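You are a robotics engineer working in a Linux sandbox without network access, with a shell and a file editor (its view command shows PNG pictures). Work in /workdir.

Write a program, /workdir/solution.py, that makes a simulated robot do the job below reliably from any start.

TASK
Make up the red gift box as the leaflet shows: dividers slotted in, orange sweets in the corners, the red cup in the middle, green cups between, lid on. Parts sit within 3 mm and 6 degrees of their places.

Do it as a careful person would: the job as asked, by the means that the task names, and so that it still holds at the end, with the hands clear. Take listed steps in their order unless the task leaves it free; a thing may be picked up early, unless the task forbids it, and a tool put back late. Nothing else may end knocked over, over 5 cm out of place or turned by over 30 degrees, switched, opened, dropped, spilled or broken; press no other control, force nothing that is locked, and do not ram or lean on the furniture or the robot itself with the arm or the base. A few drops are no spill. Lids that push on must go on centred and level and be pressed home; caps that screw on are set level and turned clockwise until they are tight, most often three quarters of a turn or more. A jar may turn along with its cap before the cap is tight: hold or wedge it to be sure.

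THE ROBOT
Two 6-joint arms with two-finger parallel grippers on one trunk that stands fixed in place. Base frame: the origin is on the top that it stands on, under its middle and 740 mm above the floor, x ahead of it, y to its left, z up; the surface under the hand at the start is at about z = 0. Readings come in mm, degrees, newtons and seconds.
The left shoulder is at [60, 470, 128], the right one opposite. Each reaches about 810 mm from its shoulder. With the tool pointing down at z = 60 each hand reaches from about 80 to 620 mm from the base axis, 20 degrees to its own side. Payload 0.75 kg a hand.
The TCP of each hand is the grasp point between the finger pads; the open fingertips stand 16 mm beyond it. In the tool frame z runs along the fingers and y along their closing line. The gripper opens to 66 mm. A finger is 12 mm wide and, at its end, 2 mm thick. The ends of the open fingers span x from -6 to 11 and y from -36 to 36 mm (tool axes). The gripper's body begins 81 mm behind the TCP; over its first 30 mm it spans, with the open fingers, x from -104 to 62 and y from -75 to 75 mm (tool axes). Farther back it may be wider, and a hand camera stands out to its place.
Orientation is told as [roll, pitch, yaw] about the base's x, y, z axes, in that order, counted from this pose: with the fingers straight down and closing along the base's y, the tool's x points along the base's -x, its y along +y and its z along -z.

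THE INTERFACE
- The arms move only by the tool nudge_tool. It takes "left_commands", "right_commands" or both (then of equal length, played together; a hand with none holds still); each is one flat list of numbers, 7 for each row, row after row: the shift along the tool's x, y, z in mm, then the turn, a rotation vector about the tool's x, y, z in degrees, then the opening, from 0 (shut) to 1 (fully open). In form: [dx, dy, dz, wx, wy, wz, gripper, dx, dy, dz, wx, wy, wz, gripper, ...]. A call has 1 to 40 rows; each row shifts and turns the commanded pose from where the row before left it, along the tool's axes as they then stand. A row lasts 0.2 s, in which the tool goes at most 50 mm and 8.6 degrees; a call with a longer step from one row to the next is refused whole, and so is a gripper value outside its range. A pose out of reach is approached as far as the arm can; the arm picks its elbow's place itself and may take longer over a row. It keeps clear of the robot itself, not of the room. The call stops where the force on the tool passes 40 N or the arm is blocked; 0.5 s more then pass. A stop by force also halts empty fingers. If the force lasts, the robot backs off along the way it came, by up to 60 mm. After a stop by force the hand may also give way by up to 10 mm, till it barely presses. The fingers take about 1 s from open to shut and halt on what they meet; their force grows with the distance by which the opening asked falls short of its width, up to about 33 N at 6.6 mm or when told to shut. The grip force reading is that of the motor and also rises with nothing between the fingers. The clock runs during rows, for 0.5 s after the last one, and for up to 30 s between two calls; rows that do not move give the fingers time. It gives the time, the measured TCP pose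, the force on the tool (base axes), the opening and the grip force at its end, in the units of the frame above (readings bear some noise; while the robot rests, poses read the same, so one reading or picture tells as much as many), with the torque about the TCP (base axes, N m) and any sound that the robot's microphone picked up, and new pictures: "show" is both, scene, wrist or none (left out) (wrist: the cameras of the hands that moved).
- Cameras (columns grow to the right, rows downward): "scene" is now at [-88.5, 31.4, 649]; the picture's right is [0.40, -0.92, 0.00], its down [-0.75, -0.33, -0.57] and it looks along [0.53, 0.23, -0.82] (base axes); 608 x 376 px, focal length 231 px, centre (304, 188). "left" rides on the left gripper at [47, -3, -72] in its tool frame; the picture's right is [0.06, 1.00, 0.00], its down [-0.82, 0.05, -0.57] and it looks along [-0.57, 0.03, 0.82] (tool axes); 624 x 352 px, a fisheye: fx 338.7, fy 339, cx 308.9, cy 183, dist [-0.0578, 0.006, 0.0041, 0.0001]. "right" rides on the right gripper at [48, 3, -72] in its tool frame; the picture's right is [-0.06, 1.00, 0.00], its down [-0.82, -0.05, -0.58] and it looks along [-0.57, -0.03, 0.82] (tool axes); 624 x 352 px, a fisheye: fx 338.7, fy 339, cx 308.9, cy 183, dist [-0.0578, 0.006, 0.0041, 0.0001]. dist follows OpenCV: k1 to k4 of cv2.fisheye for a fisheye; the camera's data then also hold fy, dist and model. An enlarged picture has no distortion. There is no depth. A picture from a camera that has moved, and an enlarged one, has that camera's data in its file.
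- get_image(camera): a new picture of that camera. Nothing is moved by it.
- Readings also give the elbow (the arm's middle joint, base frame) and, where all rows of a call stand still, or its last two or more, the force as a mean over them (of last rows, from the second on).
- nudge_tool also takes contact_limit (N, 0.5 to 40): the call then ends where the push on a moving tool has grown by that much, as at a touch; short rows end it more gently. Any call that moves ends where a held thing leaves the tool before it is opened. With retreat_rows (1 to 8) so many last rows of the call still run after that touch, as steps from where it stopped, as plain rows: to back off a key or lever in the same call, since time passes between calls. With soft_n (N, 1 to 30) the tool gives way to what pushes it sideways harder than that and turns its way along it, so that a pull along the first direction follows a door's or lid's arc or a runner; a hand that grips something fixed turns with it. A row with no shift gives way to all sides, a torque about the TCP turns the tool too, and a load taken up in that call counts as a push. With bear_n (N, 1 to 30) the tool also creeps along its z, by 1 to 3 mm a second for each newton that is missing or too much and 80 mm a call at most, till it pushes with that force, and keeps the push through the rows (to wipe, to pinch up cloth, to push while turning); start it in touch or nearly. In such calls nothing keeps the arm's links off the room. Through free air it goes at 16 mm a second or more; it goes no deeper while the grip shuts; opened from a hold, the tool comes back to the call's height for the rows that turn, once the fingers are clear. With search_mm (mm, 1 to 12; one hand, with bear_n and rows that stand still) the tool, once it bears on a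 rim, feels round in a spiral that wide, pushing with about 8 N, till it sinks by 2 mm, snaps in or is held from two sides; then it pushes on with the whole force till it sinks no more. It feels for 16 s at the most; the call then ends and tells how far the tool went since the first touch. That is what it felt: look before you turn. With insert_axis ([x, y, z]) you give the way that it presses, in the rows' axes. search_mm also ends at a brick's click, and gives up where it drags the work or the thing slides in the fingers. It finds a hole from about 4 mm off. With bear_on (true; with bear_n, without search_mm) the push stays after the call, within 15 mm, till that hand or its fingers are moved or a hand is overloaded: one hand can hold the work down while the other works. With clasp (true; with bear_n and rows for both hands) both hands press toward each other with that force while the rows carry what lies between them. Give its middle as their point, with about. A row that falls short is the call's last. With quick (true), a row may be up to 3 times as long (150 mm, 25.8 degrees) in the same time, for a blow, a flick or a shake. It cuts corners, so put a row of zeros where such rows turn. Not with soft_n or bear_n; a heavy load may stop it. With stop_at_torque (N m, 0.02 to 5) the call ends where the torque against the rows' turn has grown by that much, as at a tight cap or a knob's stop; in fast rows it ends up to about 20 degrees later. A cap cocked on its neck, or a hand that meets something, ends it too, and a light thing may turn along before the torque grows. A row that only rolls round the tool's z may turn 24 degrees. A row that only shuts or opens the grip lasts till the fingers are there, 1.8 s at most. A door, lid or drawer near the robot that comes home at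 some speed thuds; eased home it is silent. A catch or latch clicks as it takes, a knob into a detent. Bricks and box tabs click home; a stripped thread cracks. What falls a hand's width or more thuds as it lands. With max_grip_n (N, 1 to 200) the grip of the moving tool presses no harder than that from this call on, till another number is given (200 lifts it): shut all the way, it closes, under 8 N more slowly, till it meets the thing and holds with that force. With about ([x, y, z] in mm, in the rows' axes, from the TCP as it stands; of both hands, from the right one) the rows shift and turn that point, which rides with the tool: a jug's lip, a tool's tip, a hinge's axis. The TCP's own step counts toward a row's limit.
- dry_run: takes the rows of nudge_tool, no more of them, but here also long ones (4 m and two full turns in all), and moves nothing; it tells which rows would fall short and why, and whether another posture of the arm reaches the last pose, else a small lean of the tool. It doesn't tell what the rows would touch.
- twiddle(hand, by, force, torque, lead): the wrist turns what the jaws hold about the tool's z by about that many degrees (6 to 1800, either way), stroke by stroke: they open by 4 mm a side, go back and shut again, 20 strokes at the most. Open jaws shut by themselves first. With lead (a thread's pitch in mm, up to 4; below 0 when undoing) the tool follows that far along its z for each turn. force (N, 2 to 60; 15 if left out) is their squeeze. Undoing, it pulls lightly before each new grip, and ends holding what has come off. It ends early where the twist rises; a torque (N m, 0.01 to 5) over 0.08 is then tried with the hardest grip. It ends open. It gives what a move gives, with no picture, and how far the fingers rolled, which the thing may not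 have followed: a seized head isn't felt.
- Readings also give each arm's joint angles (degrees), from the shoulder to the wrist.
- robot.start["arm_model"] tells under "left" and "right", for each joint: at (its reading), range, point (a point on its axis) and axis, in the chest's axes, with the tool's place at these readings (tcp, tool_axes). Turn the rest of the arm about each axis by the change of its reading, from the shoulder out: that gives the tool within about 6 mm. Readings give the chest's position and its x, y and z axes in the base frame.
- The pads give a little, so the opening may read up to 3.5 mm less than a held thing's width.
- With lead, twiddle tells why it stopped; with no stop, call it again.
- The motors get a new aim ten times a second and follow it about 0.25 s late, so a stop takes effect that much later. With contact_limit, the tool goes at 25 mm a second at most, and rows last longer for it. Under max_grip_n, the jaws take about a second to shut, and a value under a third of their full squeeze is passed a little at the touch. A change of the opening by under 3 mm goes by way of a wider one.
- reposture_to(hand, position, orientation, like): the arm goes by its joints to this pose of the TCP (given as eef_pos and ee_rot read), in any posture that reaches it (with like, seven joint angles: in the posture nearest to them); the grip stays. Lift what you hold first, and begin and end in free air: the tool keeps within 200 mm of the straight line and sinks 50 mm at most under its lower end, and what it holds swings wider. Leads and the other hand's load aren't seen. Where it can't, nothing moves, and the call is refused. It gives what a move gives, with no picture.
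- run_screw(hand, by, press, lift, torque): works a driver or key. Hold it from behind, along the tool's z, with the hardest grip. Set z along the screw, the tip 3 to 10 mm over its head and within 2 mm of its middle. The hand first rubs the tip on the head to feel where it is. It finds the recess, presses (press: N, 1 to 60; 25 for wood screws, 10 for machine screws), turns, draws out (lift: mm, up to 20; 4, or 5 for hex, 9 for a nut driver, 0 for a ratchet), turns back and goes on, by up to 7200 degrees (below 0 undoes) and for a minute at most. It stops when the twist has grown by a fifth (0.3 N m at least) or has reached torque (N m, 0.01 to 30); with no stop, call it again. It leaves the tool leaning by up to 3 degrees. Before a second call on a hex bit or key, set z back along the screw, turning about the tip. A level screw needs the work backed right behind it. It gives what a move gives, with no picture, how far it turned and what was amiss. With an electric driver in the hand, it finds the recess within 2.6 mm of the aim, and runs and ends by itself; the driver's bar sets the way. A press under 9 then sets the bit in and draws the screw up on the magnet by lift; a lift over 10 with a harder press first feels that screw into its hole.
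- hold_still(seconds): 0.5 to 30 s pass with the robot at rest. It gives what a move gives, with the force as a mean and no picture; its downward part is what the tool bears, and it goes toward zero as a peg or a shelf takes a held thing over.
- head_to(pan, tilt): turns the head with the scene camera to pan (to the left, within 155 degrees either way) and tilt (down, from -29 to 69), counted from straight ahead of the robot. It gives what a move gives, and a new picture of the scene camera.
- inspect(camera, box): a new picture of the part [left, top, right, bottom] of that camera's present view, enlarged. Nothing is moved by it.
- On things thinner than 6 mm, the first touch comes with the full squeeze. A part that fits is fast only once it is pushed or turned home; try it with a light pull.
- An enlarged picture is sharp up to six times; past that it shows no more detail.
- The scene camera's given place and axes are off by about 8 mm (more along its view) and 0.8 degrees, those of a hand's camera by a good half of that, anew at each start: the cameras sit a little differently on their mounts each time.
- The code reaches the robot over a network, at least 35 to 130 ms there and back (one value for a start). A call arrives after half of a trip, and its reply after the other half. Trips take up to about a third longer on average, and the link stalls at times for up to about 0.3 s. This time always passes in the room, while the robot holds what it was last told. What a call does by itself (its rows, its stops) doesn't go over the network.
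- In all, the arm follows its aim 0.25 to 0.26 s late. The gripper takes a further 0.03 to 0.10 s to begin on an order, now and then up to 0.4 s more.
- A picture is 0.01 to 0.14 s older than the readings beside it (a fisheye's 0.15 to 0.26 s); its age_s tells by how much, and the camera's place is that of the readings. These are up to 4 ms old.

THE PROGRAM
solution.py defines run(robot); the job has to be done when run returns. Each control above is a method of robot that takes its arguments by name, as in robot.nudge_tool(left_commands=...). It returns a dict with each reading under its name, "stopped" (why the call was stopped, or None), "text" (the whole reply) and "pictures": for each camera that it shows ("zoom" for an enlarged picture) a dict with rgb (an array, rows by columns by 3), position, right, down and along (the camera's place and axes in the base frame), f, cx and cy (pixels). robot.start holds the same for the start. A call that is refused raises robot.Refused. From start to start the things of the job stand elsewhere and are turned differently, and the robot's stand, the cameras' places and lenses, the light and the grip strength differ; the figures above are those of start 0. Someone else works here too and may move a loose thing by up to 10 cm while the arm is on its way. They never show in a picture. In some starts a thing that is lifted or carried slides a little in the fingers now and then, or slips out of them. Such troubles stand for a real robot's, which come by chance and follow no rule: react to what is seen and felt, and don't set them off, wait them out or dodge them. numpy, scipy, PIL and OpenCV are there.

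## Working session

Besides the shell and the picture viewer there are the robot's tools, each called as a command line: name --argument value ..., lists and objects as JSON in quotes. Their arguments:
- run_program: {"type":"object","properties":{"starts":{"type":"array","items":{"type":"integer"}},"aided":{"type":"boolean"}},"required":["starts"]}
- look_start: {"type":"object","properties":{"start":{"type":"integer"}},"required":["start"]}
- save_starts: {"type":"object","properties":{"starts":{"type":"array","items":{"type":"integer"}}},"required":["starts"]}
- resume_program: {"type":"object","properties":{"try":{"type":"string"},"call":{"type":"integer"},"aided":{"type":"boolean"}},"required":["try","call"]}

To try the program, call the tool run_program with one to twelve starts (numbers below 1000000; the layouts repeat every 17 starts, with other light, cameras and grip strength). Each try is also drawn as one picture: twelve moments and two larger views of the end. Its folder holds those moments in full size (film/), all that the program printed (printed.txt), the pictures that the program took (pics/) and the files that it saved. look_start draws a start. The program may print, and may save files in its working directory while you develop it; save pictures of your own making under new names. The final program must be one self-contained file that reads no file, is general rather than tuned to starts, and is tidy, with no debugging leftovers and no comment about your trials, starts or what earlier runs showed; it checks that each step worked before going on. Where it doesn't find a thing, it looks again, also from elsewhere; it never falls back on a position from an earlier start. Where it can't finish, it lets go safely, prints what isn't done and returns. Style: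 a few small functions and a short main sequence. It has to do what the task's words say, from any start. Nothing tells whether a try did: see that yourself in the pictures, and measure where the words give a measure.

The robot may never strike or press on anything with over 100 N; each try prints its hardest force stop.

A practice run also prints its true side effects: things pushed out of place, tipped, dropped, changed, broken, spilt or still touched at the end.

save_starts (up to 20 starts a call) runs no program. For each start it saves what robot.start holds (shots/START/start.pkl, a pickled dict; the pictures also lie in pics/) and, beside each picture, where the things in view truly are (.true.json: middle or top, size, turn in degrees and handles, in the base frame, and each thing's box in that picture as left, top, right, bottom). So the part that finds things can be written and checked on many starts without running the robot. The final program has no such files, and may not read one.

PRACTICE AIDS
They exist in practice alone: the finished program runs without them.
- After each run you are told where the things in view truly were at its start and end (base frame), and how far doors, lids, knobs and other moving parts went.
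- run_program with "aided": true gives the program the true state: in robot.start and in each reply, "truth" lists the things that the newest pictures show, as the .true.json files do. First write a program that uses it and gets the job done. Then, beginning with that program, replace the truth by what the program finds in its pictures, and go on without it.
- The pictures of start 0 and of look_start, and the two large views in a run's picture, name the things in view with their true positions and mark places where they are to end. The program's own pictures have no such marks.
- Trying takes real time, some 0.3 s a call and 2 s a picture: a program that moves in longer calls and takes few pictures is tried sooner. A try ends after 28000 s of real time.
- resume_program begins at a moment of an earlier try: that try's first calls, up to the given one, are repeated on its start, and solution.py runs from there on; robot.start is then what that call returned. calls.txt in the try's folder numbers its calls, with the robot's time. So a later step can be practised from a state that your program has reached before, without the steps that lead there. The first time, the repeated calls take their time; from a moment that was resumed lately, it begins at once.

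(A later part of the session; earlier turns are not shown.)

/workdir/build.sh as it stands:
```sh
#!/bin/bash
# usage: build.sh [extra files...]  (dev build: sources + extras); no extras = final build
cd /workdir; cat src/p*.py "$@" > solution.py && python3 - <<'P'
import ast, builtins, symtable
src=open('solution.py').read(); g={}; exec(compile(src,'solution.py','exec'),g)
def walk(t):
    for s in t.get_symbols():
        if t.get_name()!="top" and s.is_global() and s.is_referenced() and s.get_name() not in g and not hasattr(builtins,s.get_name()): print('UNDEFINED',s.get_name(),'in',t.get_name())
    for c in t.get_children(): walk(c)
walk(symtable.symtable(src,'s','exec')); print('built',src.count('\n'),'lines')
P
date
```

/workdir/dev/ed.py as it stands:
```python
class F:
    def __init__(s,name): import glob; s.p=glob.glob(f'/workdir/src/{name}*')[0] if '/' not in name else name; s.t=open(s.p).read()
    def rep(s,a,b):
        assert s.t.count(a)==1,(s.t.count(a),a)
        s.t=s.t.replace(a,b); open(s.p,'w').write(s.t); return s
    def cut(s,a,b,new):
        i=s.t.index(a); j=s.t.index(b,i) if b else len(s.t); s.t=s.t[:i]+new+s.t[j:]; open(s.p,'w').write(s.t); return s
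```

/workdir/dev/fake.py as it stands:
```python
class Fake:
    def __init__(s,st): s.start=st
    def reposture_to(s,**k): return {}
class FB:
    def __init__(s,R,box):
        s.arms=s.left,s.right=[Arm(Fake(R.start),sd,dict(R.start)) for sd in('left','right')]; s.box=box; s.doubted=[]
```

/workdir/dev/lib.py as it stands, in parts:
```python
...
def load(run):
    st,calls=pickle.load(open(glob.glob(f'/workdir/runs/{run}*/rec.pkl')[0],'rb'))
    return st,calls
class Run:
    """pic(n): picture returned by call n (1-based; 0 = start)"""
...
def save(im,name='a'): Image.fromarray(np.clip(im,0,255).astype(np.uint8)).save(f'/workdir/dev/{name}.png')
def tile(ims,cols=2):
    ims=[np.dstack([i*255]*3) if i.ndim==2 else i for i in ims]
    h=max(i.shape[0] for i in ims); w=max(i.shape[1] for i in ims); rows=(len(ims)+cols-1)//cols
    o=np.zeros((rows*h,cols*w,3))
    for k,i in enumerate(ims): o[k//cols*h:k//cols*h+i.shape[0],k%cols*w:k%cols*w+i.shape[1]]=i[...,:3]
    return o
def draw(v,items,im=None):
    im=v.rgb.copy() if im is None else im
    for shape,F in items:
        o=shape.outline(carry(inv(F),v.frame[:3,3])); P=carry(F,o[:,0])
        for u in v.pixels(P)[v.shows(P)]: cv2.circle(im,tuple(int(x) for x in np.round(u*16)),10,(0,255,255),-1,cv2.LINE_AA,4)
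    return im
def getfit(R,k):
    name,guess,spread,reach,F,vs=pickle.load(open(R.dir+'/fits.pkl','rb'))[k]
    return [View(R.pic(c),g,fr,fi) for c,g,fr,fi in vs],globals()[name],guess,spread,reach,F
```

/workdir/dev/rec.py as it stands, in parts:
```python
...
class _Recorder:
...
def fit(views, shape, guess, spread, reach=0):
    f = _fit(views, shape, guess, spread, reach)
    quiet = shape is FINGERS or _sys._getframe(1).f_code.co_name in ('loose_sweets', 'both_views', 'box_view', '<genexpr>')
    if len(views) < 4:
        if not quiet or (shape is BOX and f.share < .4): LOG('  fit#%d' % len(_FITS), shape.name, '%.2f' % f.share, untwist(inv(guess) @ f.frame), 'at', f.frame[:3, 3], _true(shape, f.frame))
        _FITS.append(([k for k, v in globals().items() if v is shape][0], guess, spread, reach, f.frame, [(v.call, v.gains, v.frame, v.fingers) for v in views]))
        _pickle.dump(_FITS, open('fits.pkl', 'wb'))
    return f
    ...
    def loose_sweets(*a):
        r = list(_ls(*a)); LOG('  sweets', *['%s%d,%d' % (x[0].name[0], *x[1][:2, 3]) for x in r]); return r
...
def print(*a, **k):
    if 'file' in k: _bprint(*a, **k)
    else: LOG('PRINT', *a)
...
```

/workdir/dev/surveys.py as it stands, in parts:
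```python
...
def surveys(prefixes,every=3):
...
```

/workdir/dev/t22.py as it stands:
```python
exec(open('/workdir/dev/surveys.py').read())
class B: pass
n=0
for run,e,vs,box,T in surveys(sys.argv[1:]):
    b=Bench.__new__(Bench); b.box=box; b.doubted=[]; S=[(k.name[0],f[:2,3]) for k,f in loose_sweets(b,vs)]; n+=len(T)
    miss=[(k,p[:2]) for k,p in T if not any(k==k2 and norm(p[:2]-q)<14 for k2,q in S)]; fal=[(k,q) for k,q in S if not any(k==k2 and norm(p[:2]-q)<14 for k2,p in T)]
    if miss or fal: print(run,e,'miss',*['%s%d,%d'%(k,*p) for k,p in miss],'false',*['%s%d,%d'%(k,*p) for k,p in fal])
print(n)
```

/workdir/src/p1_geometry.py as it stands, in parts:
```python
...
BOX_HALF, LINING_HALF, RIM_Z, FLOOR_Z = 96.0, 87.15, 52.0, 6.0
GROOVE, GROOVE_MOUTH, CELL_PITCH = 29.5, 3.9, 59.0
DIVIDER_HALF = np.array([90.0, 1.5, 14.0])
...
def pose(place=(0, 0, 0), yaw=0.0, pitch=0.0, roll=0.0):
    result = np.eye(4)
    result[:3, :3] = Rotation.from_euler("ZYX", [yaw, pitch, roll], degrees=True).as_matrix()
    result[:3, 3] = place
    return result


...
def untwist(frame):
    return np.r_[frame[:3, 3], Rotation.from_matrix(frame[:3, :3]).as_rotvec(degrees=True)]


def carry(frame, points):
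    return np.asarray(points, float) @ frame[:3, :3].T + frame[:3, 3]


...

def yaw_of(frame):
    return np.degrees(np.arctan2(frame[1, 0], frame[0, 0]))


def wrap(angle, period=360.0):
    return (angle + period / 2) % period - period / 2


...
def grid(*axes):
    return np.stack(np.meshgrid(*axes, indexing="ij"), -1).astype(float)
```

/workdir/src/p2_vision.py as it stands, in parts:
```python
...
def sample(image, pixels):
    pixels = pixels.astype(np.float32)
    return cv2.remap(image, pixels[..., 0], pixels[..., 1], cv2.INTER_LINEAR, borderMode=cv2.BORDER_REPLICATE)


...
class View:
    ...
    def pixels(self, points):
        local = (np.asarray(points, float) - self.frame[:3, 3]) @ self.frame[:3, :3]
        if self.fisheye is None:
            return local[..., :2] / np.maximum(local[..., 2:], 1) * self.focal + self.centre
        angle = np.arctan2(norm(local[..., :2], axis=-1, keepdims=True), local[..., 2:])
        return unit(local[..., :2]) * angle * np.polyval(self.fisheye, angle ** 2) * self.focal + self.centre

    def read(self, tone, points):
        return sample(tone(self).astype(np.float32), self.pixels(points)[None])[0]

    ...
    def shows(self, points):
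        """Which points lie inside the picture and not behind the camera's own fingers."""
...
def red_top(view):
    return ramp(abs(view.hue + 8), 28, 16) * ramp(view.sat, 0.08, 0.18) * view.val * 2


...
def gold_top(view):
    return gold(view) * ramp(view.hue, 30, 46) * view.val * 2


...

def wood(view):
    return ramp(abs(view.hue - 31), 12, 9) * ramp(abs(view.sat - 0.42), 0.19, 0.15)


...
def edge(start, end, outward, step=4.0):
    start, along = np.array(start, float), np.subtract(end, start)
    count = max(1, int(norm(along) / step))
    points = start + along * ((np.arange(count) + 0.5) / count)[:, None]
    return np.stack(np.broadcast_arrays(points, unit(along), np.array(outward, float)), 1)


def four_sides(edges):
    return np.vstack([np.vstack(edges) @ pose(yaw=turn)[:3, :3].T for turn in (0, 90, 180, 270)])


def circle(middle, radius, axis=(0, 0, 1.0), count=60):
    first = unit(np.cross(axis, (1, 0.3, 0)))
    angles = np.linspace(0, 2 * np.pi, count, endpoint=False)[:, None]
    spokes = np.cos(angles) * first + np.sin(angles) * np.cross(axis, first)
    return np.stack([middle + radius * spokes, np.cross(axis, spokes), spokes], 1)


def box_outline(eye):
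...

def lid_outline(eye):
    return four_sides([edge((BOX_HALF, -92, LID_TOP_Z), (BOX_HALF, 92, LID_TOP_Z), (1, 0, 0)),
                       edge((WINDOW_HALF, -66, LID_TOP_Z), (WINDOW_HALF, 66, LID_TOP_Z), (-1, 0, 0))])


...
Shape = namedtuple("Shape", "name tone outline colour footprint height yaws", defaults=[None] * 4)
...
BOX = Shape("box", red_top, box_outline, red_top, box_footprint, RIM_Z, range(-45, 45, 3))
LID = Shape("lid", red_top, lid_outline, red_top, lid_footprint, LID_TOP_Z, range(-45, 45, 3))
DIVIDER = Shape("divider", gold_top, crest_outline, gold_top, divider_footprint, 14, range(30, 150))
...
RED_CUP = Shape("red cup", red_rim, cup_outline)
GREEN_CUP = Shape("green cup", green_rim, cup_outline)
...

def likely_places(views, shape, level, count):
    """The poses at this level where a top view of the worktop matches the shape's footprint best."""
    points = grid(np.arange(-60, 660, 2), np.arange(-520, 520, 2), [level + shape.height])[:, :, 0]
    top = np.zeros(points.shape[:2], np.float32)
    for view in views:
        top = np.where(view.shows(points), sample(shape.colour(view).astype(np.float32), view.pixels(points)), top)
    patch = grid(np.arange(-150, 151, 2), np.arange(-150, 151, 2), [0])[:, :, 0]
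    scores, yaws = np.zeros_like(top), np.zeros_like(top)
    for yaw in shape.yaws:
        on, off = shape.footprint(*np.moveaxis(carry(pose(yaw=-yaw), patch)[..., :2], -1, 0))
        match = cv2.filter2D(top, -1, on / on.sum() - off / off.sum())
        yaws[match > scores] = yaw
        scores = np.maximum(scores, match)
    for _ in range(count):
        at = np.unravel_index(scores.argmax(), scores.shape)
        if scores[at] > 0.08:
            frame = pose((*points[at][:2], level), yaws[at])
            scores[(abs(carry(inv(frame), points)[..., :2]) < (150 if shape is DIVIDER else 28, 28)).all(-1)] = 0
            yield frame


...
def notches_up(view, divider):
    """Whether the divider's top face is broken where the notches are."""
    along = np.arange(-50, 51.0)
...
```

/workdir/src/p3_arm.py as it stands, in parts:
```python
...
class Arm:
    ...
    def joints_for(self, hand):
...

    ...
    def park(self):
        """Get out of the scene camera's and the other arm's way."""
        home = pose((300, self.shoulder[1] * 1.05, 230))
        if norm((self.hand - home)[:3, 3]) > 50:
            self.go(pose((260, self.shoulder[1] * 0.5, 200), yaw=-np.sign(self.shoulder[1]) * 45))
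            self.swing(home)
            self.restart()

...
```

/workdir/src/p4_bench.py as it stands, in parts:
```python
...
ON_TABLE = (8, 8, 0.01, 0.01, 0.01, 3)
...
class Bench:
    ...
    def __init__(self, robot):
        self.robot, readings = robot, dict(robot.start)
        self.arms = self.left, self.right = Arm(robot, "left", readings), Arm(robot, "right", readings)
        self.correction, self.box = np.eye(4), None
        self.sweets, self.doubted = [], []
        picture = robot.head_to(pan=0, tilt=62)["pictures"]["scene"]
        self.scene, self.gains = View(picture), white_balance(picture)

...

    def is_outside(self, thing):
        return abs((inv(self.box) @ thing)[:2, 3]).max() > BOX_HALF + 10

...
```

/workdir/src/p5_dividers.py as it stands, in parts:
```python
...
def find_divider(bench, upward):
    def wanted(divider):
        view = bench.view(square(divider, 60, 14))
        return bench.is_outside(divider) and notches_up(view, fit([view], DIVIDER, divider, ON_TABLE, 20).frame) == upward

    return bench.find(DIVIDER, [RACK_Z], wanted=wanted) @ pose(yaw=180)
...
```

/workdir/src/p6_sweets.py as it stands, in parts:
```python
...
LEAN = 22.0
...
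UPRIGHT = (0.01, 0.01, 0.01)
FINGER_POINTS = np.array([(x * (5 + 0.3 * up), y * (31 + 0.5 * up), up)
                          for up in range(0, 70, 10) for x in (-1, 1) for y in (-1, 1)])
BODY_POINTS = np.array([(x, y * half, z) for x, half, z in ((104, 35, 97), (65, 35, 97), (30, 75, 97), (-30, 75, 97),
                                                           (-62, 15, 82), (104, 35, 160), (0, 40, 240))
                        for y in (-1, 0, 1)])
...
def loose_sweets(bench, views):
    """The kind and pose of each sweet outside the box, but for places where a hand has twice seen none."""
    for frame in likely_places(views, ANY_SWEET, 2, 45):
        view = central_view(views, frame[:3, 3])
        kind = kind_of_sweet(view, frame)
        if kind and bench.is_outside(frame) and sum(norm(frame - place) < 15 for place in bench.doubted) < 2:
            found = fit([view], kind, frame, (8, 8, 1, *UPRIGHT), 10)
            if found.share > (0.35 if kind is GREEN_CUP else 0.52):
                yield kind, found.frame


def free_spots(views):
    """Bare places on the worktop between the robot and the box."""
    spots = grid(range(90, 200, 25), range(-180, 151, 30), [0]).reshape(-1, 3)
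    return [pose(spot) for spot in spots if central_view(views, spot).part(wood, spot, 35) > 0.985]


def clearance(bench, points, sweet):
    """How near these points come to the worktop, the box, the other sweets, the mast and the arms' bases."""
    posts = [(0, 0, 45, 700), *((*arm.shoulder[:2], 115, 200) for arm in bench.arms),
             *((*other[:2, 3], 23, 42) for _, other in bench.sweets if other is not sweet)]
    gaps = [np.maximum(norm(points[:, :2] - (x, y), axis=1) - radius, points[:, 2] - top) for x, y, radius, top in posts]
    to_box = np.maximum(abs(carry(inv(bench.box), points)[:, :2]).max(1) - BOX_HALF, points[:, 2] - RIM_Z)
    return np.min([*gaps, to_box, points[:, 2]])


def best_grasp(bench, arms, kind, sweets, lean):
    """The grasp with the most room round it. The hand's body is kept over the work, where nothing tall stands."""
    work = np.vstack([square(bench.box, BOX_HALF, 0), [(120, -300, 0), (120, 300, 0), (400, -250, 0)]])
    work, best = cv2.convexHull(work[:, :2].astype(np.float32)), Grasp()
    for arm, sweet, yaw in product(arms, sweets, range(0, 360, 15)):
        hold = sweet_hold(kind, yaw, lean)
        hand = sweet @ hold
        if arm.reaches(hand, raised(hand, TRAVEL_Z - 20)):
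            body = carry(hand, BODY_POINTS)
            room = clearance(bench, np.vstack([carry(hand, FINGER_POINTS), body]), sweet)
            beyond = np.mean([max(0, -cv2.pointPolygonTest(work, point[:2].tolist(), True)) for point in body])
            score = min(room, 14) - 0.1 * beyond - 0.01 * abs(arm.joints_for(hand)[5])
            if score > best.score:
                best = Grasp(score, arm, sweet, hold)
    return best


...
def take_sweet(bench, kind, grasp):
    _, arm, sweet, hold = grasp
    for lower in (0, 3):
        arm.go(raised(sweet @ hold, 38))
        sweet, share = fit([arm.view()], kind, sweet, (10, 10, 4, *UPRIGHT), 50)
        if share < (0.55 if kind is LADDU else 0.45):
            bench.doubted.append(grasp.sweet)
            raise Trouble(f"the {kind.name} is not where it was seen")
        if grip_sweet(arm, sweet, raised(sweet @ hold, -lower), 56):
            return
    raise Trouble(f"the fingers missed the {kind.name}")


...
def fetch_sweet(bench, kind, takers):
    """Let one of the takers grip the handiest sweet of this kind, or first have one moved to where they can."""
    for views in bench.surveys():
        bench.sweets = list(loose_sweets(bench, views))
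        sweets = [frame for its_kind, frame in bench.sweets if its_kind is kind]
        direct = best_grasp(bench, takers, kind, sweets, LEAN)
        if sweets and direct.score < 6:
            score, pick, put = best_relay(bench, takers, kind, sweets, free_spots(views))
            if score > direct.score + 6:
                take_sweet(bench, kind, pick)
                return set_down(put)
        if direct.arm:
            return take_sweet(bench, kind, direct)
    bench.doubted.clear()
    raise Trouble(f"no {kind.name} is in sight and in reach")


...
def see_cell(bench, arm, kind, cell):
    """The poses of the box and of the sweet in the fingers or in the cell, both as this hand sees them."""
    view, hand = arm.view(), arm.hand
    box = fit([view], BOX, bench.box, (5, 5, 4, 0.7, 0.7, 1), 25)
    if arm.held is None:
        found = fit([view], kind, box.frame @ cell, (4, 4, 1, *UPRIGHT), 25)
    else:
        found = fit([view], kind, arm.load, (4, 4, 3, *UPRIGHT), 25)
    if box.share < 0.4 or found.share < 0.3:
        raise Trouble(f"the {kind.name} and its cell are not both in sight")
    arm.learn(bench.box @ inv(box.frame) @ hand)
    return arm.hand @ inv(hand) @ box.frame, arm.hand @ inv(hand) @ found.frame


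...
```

View /workdir/dev/a.png

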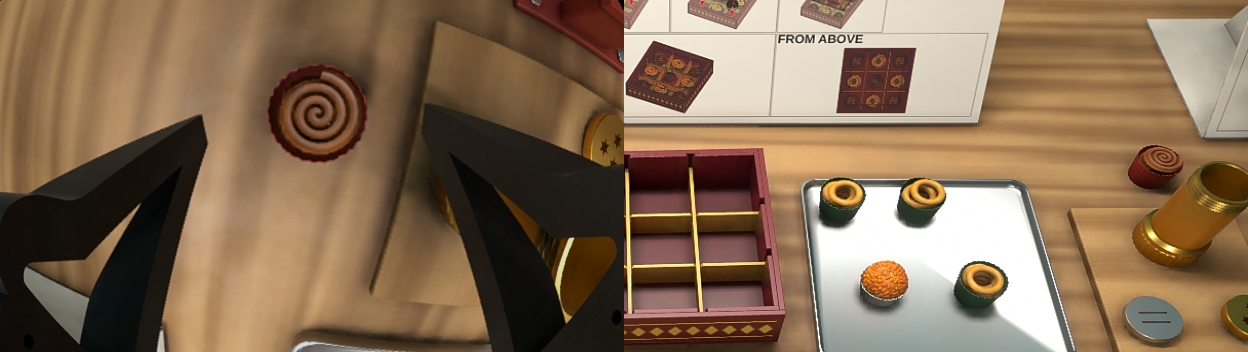

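```bash
cd /workdir && cat > /tmp/e5.py <<'E'
exec(open('/workdir/dev/ed.py').read())
f=F('p2')
f.rep('''def likely_places(views, shape, level, count):
    """The poses at this level where a top view of the worktop matches the shape's footprint best."""
    points = grid(np.arange(-60, 660, 2), np.arange(-520, 520, 2), [level + shape.height])[:, :, 0]
    top = np.zeros(points.shape[:2], np.float32)
    for view in views:
        top = np.where(view.shows(points), sample(shape.colour(view).astype(np.float32), view.pixels(points)), top)
''','''def top_view(views, tone, height, step):
    """A level grid of points over the worktop, and the tone that the views show at each."""
    points = grid(np.arange(-60, 660, step), np.arange(-520, 520, step), [height])[:, :, 0]
    top = np.zeros(points.shape[:2], np.float32)
    for view in views:
        top = np.where(view.shows(points), sample(tone(view).astype(np.float32), view.pixels(points)), top)
    return points, top


def tall_things(views):
    """The places where something coloured stands up as high as a hand's body."""
    layers = [top_view(views, rich, height, 8) for height in range(15, 100, 10)]
    return layers[0][0][cv2.blur(np.mean([top for _, top in layers], 0), (3, 3)) > 0.85]


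def likely_places(views, shape, level, count):
    """The poses at this level where a top view of the worktop matches the shape's footprint best."""
    points, top = top_view(views, shape.colour, level + shape.height, 2)
''')
E
python3 /tmp/e5.py; cat > dev/t39.py <<'E'
exec(open('/workdir/dev/surveys.py').read())
ims=[];seen=set()
for run,e,vs,box,T in surveys(sys.argv[1:]):
    if run in seen: continue
    seen.add(run)
    P=grid(np.arange(620,-60,-3.5),np.arange(480,-620,-3.5),[0])[:,:,0]; top=np.zeros((*P.shape[:2],3),np.float32)
    for v in vs: top=np.where(v.shows(P)[...,None],sample(v.rgb,v.pixels(P)),top)
    for p in tall_things(vs): cv2.circle(top,(int((480-p[1])/3.5),int((620-p[0])/3.5)),1,(0,255,255),-1)
    ims.append(top)
save(tile(ims,5))
E
python3 dev/t39.py 022 023
```

```text
(no output)
```

View /workdir/dev/a.png

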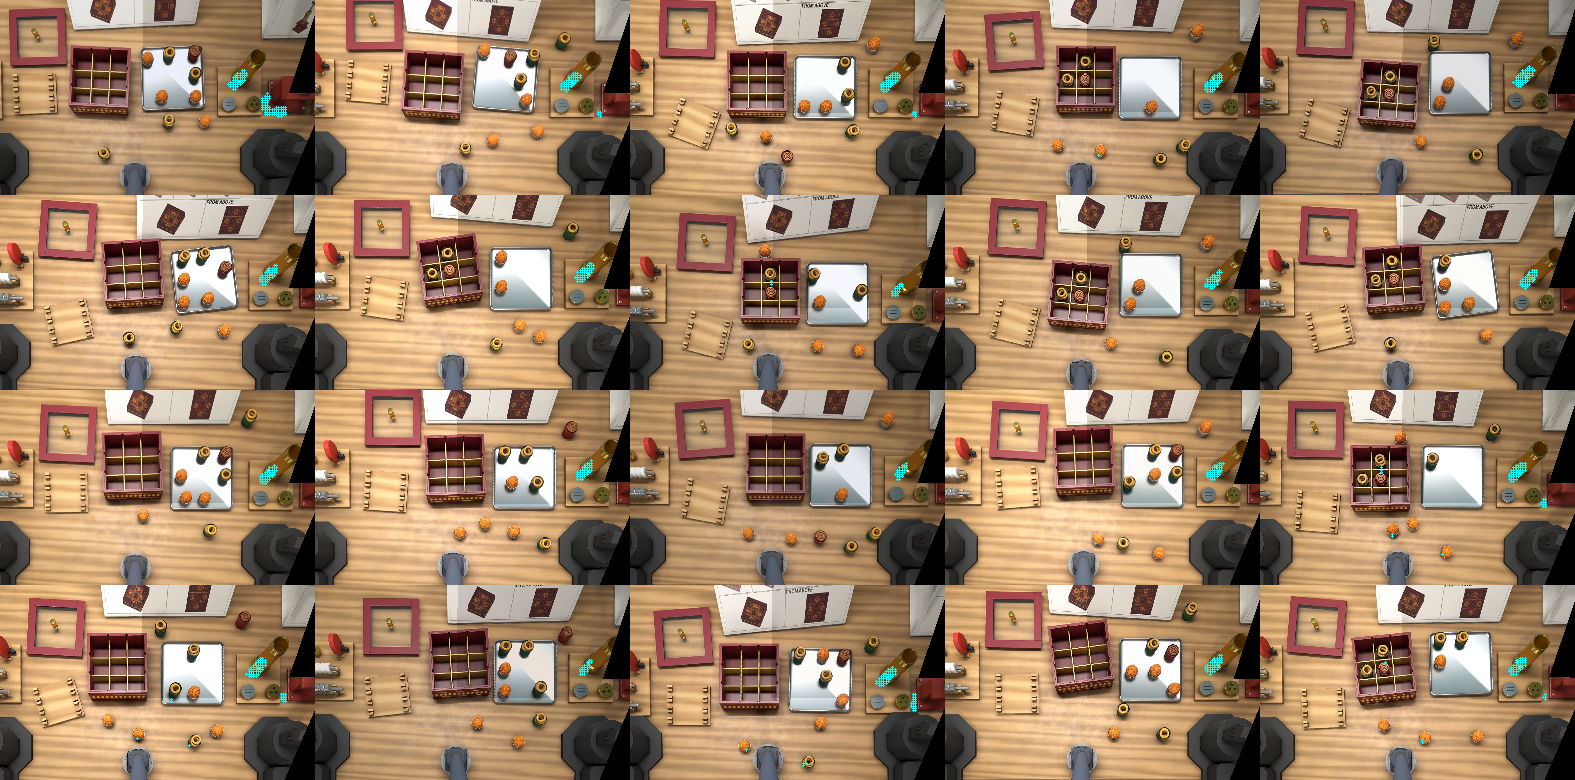

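```bash
cd /workdir && cat > /tmp/e6.py <<'E'
exec(open('/workdir/dev/ed.py').read())
F('p2').rep("range(15, 100, 10)","range(15, 110, 10)")
f=F('p4')
f.rep("self.sweets, self.doubted = [], []","self.sweets, self.tall, self.failures = [], [], []")
f.rep('''    def is_outside(self, thing):
        return abs((inv(self.box) @ thing)[:2, 3]).max() > BOX_HALF + 10''','''    def is_outside(self, point):
        return abs(carry(inv(self.box), point)[:2]).max() > BOX_HALF + 10''')
F('p5').rep('''        return bench.is_outside(divider) and notches_up(view, fit([view], DIVIDER, divider, ON_TABLE, 20).frame) == upward
''','''        divider = fit([view], DIVIDER, divider, ON_TABLE, 20).frame
        return bench.is_outside(divider[:3, 3]) and notches_up(view, divider) == upward
''')
F('p1').rep('''def yaw_of(''','''def distance(first, second):
    return norm((first - second)[:3, 3])


def yaw_of(''')
F('p3').rep("norm((self.hand - home)[:3, 3]) > 50","distance(self.hand, home) > 50")
f=F('p6')
f.cut("BODY_POINTS =","Grasp =",'''BODY_POINTS = np.array([(x, y * half, z) for y in (-1, -0.5, 0, 0.5, 1)
                        for x, half, z in ((104, 35, 97), (65, 35, 97), (30, 75, 97), (0, 75, 82), (-30, 75, 97),
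                                           (-62, 15, 82), (104, 35, 160), (0, 40, 240))])

''')
f.rep("but for places where a hand has twice seen none","but for places where grasps have failed again and again")
f.rep('''        if kind and bench.is_outside(frame) and sum(norm(frame - place) < 15 for place in bench.doubted) < 2:
''','''        failures = sum(distance(failure.sweet, frame) < 15 for failure in bench.failures)
        if kind and bench.is_outside(frame[:3, 3]) and failures < 3:
''')
f.rep('''def free_spots(''','''def take_stock(bench, views):
    bench.sweets = list(loose_sweets(bench, views))
    bench.tall = [place for place in tall_things(views) if bench.is_outside(place)
                  and all(distance(pose(place), sweet) > 40 for _, sweet in bench.sweets)]


def free_spots(''')
f.cut('''    """How near these points come''','def best_grasp','''    """How near these points come to the worktop, the box, the mast, the arms' bases, tall things and other sweets."""
    posts = np.array([(0, 0, 45, 700), *((*arm.shoulder[:2], 115, 200) for arm in bench.arms),
                      *((*place[:2], 18, 118) for place in bench.tall),
                      *((*other[:2, 3], 23, 42) for _, other in bench.sweets if other is not sweet)])[:, None]
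    to_posts = np.maximum(norm(points[:, :2] - posts[..., :2], axis=2) - posts[..., 2], points[:, 2] - posts[..., 3])
    to_box = np.maximum(abs(carry(inv(bench.box), points)[:, :2]).max(1) - BOX_HALF, points[:, 2] - RIM_Z)
    return min(to_posts.min(), to_box.min(), points[:, 2].min())


''')
f.rep("The hand's body is kept over the work, where nothing tall stands.","Those that keep over the work and are unlike failed ones come first.")
f.rep('''            score = min(room, 14) - 0.1 * beyond - 0.01 * abs(arm.joints_for(hand)[5])
''','''            repeats = sum(norm(untwist(inv(hand) @ failure.sweet @ failure.hold)) < 40 for failure in bench.failures)
            score = min(room, 14) - 0.1 * beyond - 0.01 * abs(arm.joints_for(hand)[5]) - 6 * repeats
''')
f.rep('''    _, arm, sweet, hold = grasp
''','''    _, arm, sweet, hold = grasp
    bench.failures.append(grasp)
''')
f.rep("            bench.doubted.append(grasp.sweet)\n","")
f.rep('''-lower), 56):
            return
''','''-lower), 56):
            bench.failures.pop()
            return
''')
f.rep("        bench.sweets = list(loose_sweets(bench, views))\n        sweets =","        take_stock(bench, views)\n        sweets =")
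f.rep("bench.doubted.clear()","bench.failures.clear()")
E
python3 /tmp/e6.py; sed -i 's/s.doubted=\[\]/s.failures=[]; s.tall=[]; s.is_outside=lambda p:Bench.is_outside(s,p)/' dev/fake.py; sed -i 's/b.doubted/b.failures/' dev/t22.py; ./build.sh dev/rec.py
cat > dev/t40.py <<'E'
# grasps for sweets round the barrel: true clearance from the barrel
exec(open('/workdir/dev/surveys.py').read()); exec(open('/workdir/dev/fake.py').read())
PTS=np.vstack([FINGER_POINTS,BODY_POINTS])
def true_room(g,bar):
    P=carry(g.sweet@g.hold,PTS); return np.maximum(norm(P[:,:2]-bar,axis=1)-28,P[:,2]-112).min()
def take_sweet(b,kind,g): b.g=g
def set_down(g): b.rel='r'
seen=set()
for run,e,vs,box,T in surveys(sys.argv[1:]):
    if run in seen: continue
    seen.add(run); R=Run(run); b=FB(R,box); take_stock(b,vs); TT=[t for k in range(e-4,e+1) for t in R.calls[k-1][2].get('truth') or []]
    tb=[t for t in TT if t['name']=='red gift box'][0]; bar=[t for t in TT if t['name']=='brass barrel']
    if not bar: continue
    bar=np.array(bar[0]['centre'][:2])+box[:2,3]-tb['centre'][:2]; out=[]
    far=[f for k,f in b.sweets if f[1,3]<-300 and f[0,3]>370]
    for f in far:
        g=best_grasp(b,[b.right],GREEN_CUP,[f],LEAN); out.append('(%d,%d) s%.0f y%.0f c%.0f'%(*f[:2,3],g.score,yaw_of(g.hold),true_room(g,bar)))
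    print(run[4:],*out)
    if run.endswith('88'):
        take_stock0=take_stock; take_stock=lambda *a:0; b.surveys=lambda:[vs]
        for x,y in ((425,-479),(410,-440),(410,-390),(450,-490),(500,-480),(360,-368),(300,-368),(180,-400),(560,-400)):
            b.sweets=[(RED_CUP,pose((x,y,0)))]; b.rel=''; fetch_sweet(b,RED_CUP,[b.right]); g=b.g
            print('   ',x,y,b.rel,'s%.0f y%.0f lean%.0f c%.0f'%(g.score,yaw_of(g.hold),np.degrees(np.arccos(g.hold[2,2])),true_room(g,bar)))
        take_stock=take_stock0
E
python3 dev/t40.py 022_start84 023
```

```text
built 1286 lines
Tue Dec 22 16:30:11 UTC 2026
start84
start111 (438,-422) s2 y105 c20
start114
start86 (504,-378) s3 y135 c80
start88 (465,-398) s3 y120 c45
    425 -479  s-7 y45 lean22 c30
    410 -440  s-4 y60 lean22 c23
    410 -390  s6 y105 lean22 c35
    450 -490  s-7 y60 lean22 c32
    500 -480  s-5 y105 lean22 c55
    360 -368  s9 y90 lean22 c44
    300 -368  s9 y90 lean22 c45
    180 -400 r s8 y45 lean33 c53
    560 -400  s-3 y135 lean22 c113
start90 (498,-405) s1 y120 c72
start91 (471,-415) s2 y120 c40 (389,-316) s9 y60 c104
start92 (457,-325) s8 y135 c48
start93 (481,-358) s5 y135 c47
start95 (431,-383) s6 y105 c58
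start96 (396,-354) s9 y105 c30
start98 (509,-363) s3 y135 c88 (371,-301) s12 y90 c108
start99
```

```bash
cd /workdir && cat > dev/t41.py <<'E'
# per sweet: final hand measurement, scene measurement before the lid, truth (sub-mm box estimate from all parts)
exec(open('/workdir/dev/lib.py').read())
import re
KN={'RED_CUP':'cup of fried coils','GREEN_CUP':'cup of fried rings','LADDU':'orange laddu'}
def collect(prefixes):
  for run in sorted(sum((glob.glob('/workdir/runs/%s*'%a) for a in prefixes),[])):
    m=re.search(r'\[(\d+)\] STEP lid',open(run+'/log.txt').read())
    if not m: continue
    R=Run(os.path.basename(run)); fs=pickle.load(open(R.dir+'/fits.pkl','rb')); last={}
    for k,(a,b) in enumerate(zip(fs,fs[1:])):
        if a[0]=='BOX' and b[0] in KN and a[5][0][0]==b[5][0][0] and b[5][0][3] is not None and b[5][0][3][1]>55:
            p=(inv(a[4])@b[4])[:3,3]; cell=np.round(p[:2]/59); last[tuple(cell)]=(k,b[0],p[:2]-59*cell,yaw_of(b[5][0][3][0])-yaw_of(a[4]))
    k=[k for k,f in enumerate(fs) if f[0]=='BOX' and f[5][0][0]>int(m[1]) and f[5][0][3] is None][0]
    vs,_,_,_,_,B=getfit(R,k); T=R.calls[fs[k][5][0][0]-1][2].get('truth') or []; tb=[t for t in T if t['name']=='red gift box']
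    if not tb: continue
    ds=[t for t in T if t['name']=='gold divider']
    yaw=yaw_of(B)+np.mean([wrap(t['yaw']-yaw_of(B),90) for t in tb*2+ds]); c=np.mean([t['centre'][:2] for t in tb*2+(ds if len(ds)==4 else [])],0); TB=pose((*c,0),yaw)
    B=fit(vs,BOX,B,(3,3,3,.5,.5,.5),0).frame
    for cell,(k,kind,off,hy) in last.items():
        to=min((carry(inv(TB),t['centre'])[:2]-59*np.array(cell) for t in T if t['name']==KN[kind]),key=norm)
        yield R,k,kind,cell,off,to,hy,vs,B
if __name__=='__main__':
  np.set_printoptions(precision=2); A={}
  for R,k,kind,cell,off,to,hy,vs,B in collect(sys.argv[1:]):
    C=B@pose((59*cell[0],59*cell[1],6)); f=fit(vs,globals()[kind],C,(4,4,.01,*UPRIGHT),10); so=(inv(C)@f.frame)[:2,3]
    A.setdefault(kind,[]).append([*off,*so,*to,f.share])
    if norm(to)>2.3 or norm(to-off)>1.5: print(R.dir[-12:],k,kind,cell[0],cell[1],off,so,to,round(f.share,2))
  for k,v in A.items():
    v=np.array(v); h,s,t=v[:,:2],v[:,2:4],v[:,4:6]; print(k,len(v),'h-t',(h-t).mean(0),(h-t).std(0),'s-t',(s-t).mean(0),(s-t).std(0),'h-s',(h-s).std(0),'t',t.std(0),'share',np.percentile(v[:,6],[5,50]))
E
python3 dev/t41.py 022 023
```

```text
/022_start73 313 GREEN_CUP 0.0 -1.0 [1.65 0.12] [ 7.15 -0.7 ] [ 2.33 -0.5 ] 0.3
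/022_start80 337 LADDU 1.0 1.0 [-0.79  1.61] [-2.23  1.89] [-2.22  2.11] 0.68
/022_start84 381 LADDU 1.0 -1.0 [-0.49 -0.92] [-2.13 -0.47] [-1.33  0.33] 0.67
/023_start90 393 LADDU 1.0 -1.0 [ 0.97 -0.66] [ 1.86 -2.26] [-0.37 -1.85] 0.3
/023_start93 275 GREEN_CUP 1.0 0.0 [-0.05  1.62] [-5.21  1.89] [0.   2.33] 0.3
/023_start96 356 LADDU 1.0 -1.0 [ 1.12 -0.97] [ 0.93 -2.39] [ 3.07 -1.59] 0.8
/023_start99 373 LADDU -1.0 -1.0 [ 1.11 -1.1 ] [ 0.44 -0.28] [ 2.29 -1.22] 0.42
RED_CUP 16 h-t [-0.04 -0.26] [0.33 0.41] s-t [3.46 2.18] [3.29 2.92] h-s [3.21 2.87] t [0.74 0.73] share [0.12 0.2 ]
GREEN_CUP 64 h-t [-0.06 -0.21] [0.51 0.5 ] s-t [ 2.37 -0.48] [4.83 2.74] h-s [4.84 2.75] t [0.85 0.8 ] share [0.07 0.28]
LADDU 64 h-t [ 0.22 -0.05] [0.68 0.5 ] s-t [-0.47 -0.35] [1.91 1.1 ] h-s [1.74 1.04] t [0.97 0.86] share [0.24 0.47]
```

```bash
cd /workdir && cat > /tmp/c.py <<'E'
exec(open('/workdir/dev/lib.py').read())
ims=[]
for run,k in (('023_start96',356),('022_start80',337),('023_start90',393)):
    R=Run(run); vs,sh,g,sp,re,B=getfit(R,k); _,sh2,_,_,_,S=getfit(R,k+1); v=vs[0]
    ims.append(draw(v,[(sh,B),(sh2,S)]))
    c=v.pixels(carry(S,(0,0,20))).astype(int); ims.append(cv2.resize(ims[-1][max(0,c[1]-60):c[1]+60,c[0]-70:c[0]+70],(410,352),interpolation=cv2.INTER_CUBIC))
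    print(untwist(inv(g)@B),(inv(B)@S)[:3,3])
save(tile(ims,2)[:,:1034])
E
python3 /tmp/c.py
```

```text
[-0.2 -1.2 -1.2  0.1  0.2 -0.3] [ 60.1 -60.    7.9]
[-0.7 -1.4  1.9  0.1  0.1 -0.4] [58.2 60.6  6.3]
[-0.4  0.7  1.  -0.1  0.1 -0.1] [ 60.  -59.7   7.3]
```

View /workdir/dev/a.png

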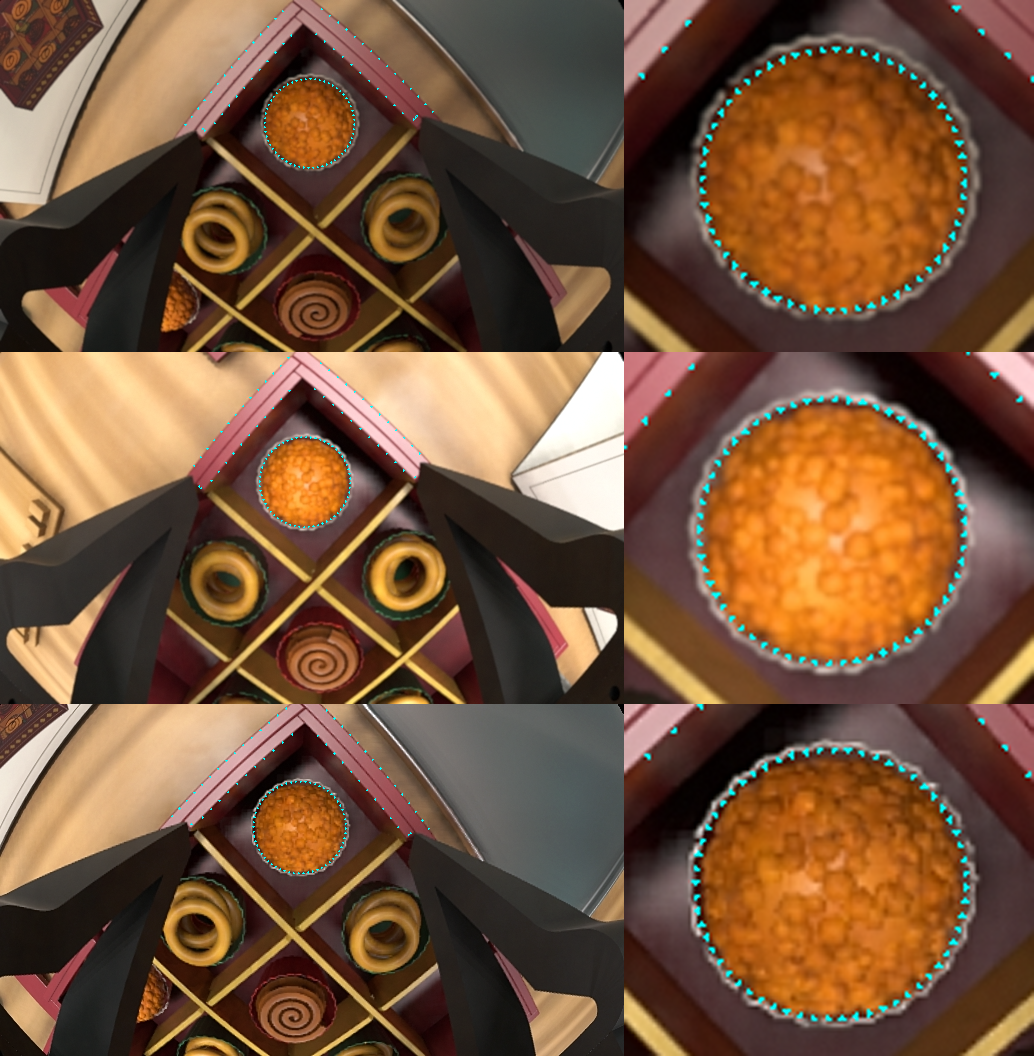

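```bash
cd /workdir && cat > dev/t42.py <<'E'
__name__='x'; exec(open('/workdir/dev/t41.py').read()); np.set_printoptions(precision=2)
def mk(step,reach=85):
    def o(eye):
        top = FLOOR_Z + 2 * DIVIDER_HALF[2]
        return np.vstack([box_outline(eye), four_sides([edge((GROOVE + 1.5 * side, -reach, top), (GROOVE + 1.5 * side, reach, top), (side, 0, 0),step) for side in (-1, 1)])])
    return o
V={'old':BOX,'max':Shape('box',lambda v:np.maximum(red_top(v),gold_top(v)),mk(4)),'sum':Shape('box',lambda v:red_top(v)+2*gold_top(v),mk(4)),'sum8':Shape('box',lambda v:red_top(v)+2*gold_top(v),mk(8))}
A={}
for R,k,kind,cell,off,to,hy,_,_ in collect(sys.argv[1:]):
    vs,sh,g,sp,re_,B=getfit(R,k); C=pose((59*cell[0],59*cell[1],6))
    for n,S in V.items():
        b=fit(vs,S,g,sp,re_); f=fit(vs,globals()[kind],b.frame@C,(4,4,1,*UPRIGHT),25); o=(inv(b.frame@C)@f.frame)[:3,3]
        A.setdefault((kind=='LADDU',n),[]).append([*(pose(yaw=-hy)[:2,:2]@(o[:2]-to)),o[2],b.share])
for k,v in sorted(A.items()): v=np.array(v); print(k,len(v),v.mean(0),v.std(0),np.sort(norm(v[:,:2],axis=1))[-4:],v[:,3].min().round(2))
E
python3 dev/t42.py 020 022 023
```

```text
(False, 'max') 120 [ 0.03 -0.05 -0.23  0.93] [0.5  0.52 0.76 0.04] [1.29 1.46 1.58 1.74] 0.78
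(False, 'old') 120 [ 0.09 -0.12 -0.23  0.95] [0.49 0.55 0.75 0.04] [1.4  1.42 1.61 1.61] 0.81
(False, 'sum') 120 [ 0.04 -0.04 -0.24  0.94] [0.5  0.52 0.76 0.03] [1.32 1.46 1.58 1.74] 0.78
(False, 'sum8') 120 [ 0.03 -0.06 -0.24  0.95] [0.49 0.52 0.75 0.03] [1.33 1.45 1.64 1.66] 0.81
(True, 'max') 96 [-0.41  0.15 -0.19  0.91] [0.44 0.52 0.31 0.04] [1.58 1.68 1.68 1.87] 0.76
(True, 'old') 96 [-0.17  0.12  0.15  0.9 ] [0.54 0.6  0.59 0.07] [1.52 1.62 1.8  2.05] 0.75
(True, 'sum') 96 [-0.41  0.16 -0.19  0.92] [0.44 0.52 0.3  0.03] [1.58 1.66 1.68 1.87] 0.82
(True, 'sum8') 96 [-0.4   0.14 -0.18  0.92] [0.42 0.51 0.3  0.04] [1.45 1.48 1.69 1.79] 0.82
```

```bash
cd /workdir && cat > /tmp/e7.py <<'E'
exec(open('/workdir/dev/ed.py').read())
f=F('p2')
f.rep('''def wood(view):''','''def red_or_gold_top(view):
    return red_top(view) + 2 * gold_top(view)


def wood(view):''')
f.rep('''def lid_outline(eye):''','''def divided_box_outline(eye):
    top = FLOOR_Z + 2 * DIVIDER_HALF[2]
    crests = [edge((x, -85, top), (x, 85, top), (np.sign(x - GROOVE), 0, 0), 8)
              for x in (GROOVE - DIVIDER_HALF[1], GROOVE + DIVIDER_HALF[1])]
    return np.vstack([box_outline(eye), four_sides(crests)])


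def lid_outline(eye):''')
f.rep('''LID = Shape(''','''DIVIDED_BOX = Shape("box", red_or_gold_top, divided_box_outline)
LID = Shape(''')
F('p6').rep("fit([view], BOX, bench.box","fit([view], DIVIDED_BOX, bench.box")
E
python3 /tmp/e7.py; sed -i "s/a\[0\]=='BOX'/a[0].endswith('BOX')/" dev/t34.py dev/t38.py dev/t41.py
cat >> dev/rec.py <<'E'
_clear = clear_hands
def clear_hands(b):
    _clear(b); b.robot.get_image(camera='scene')
E
./build.sh dev/rec.py
```

```text
built 1301 lines
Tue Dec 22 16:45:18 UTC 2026
```

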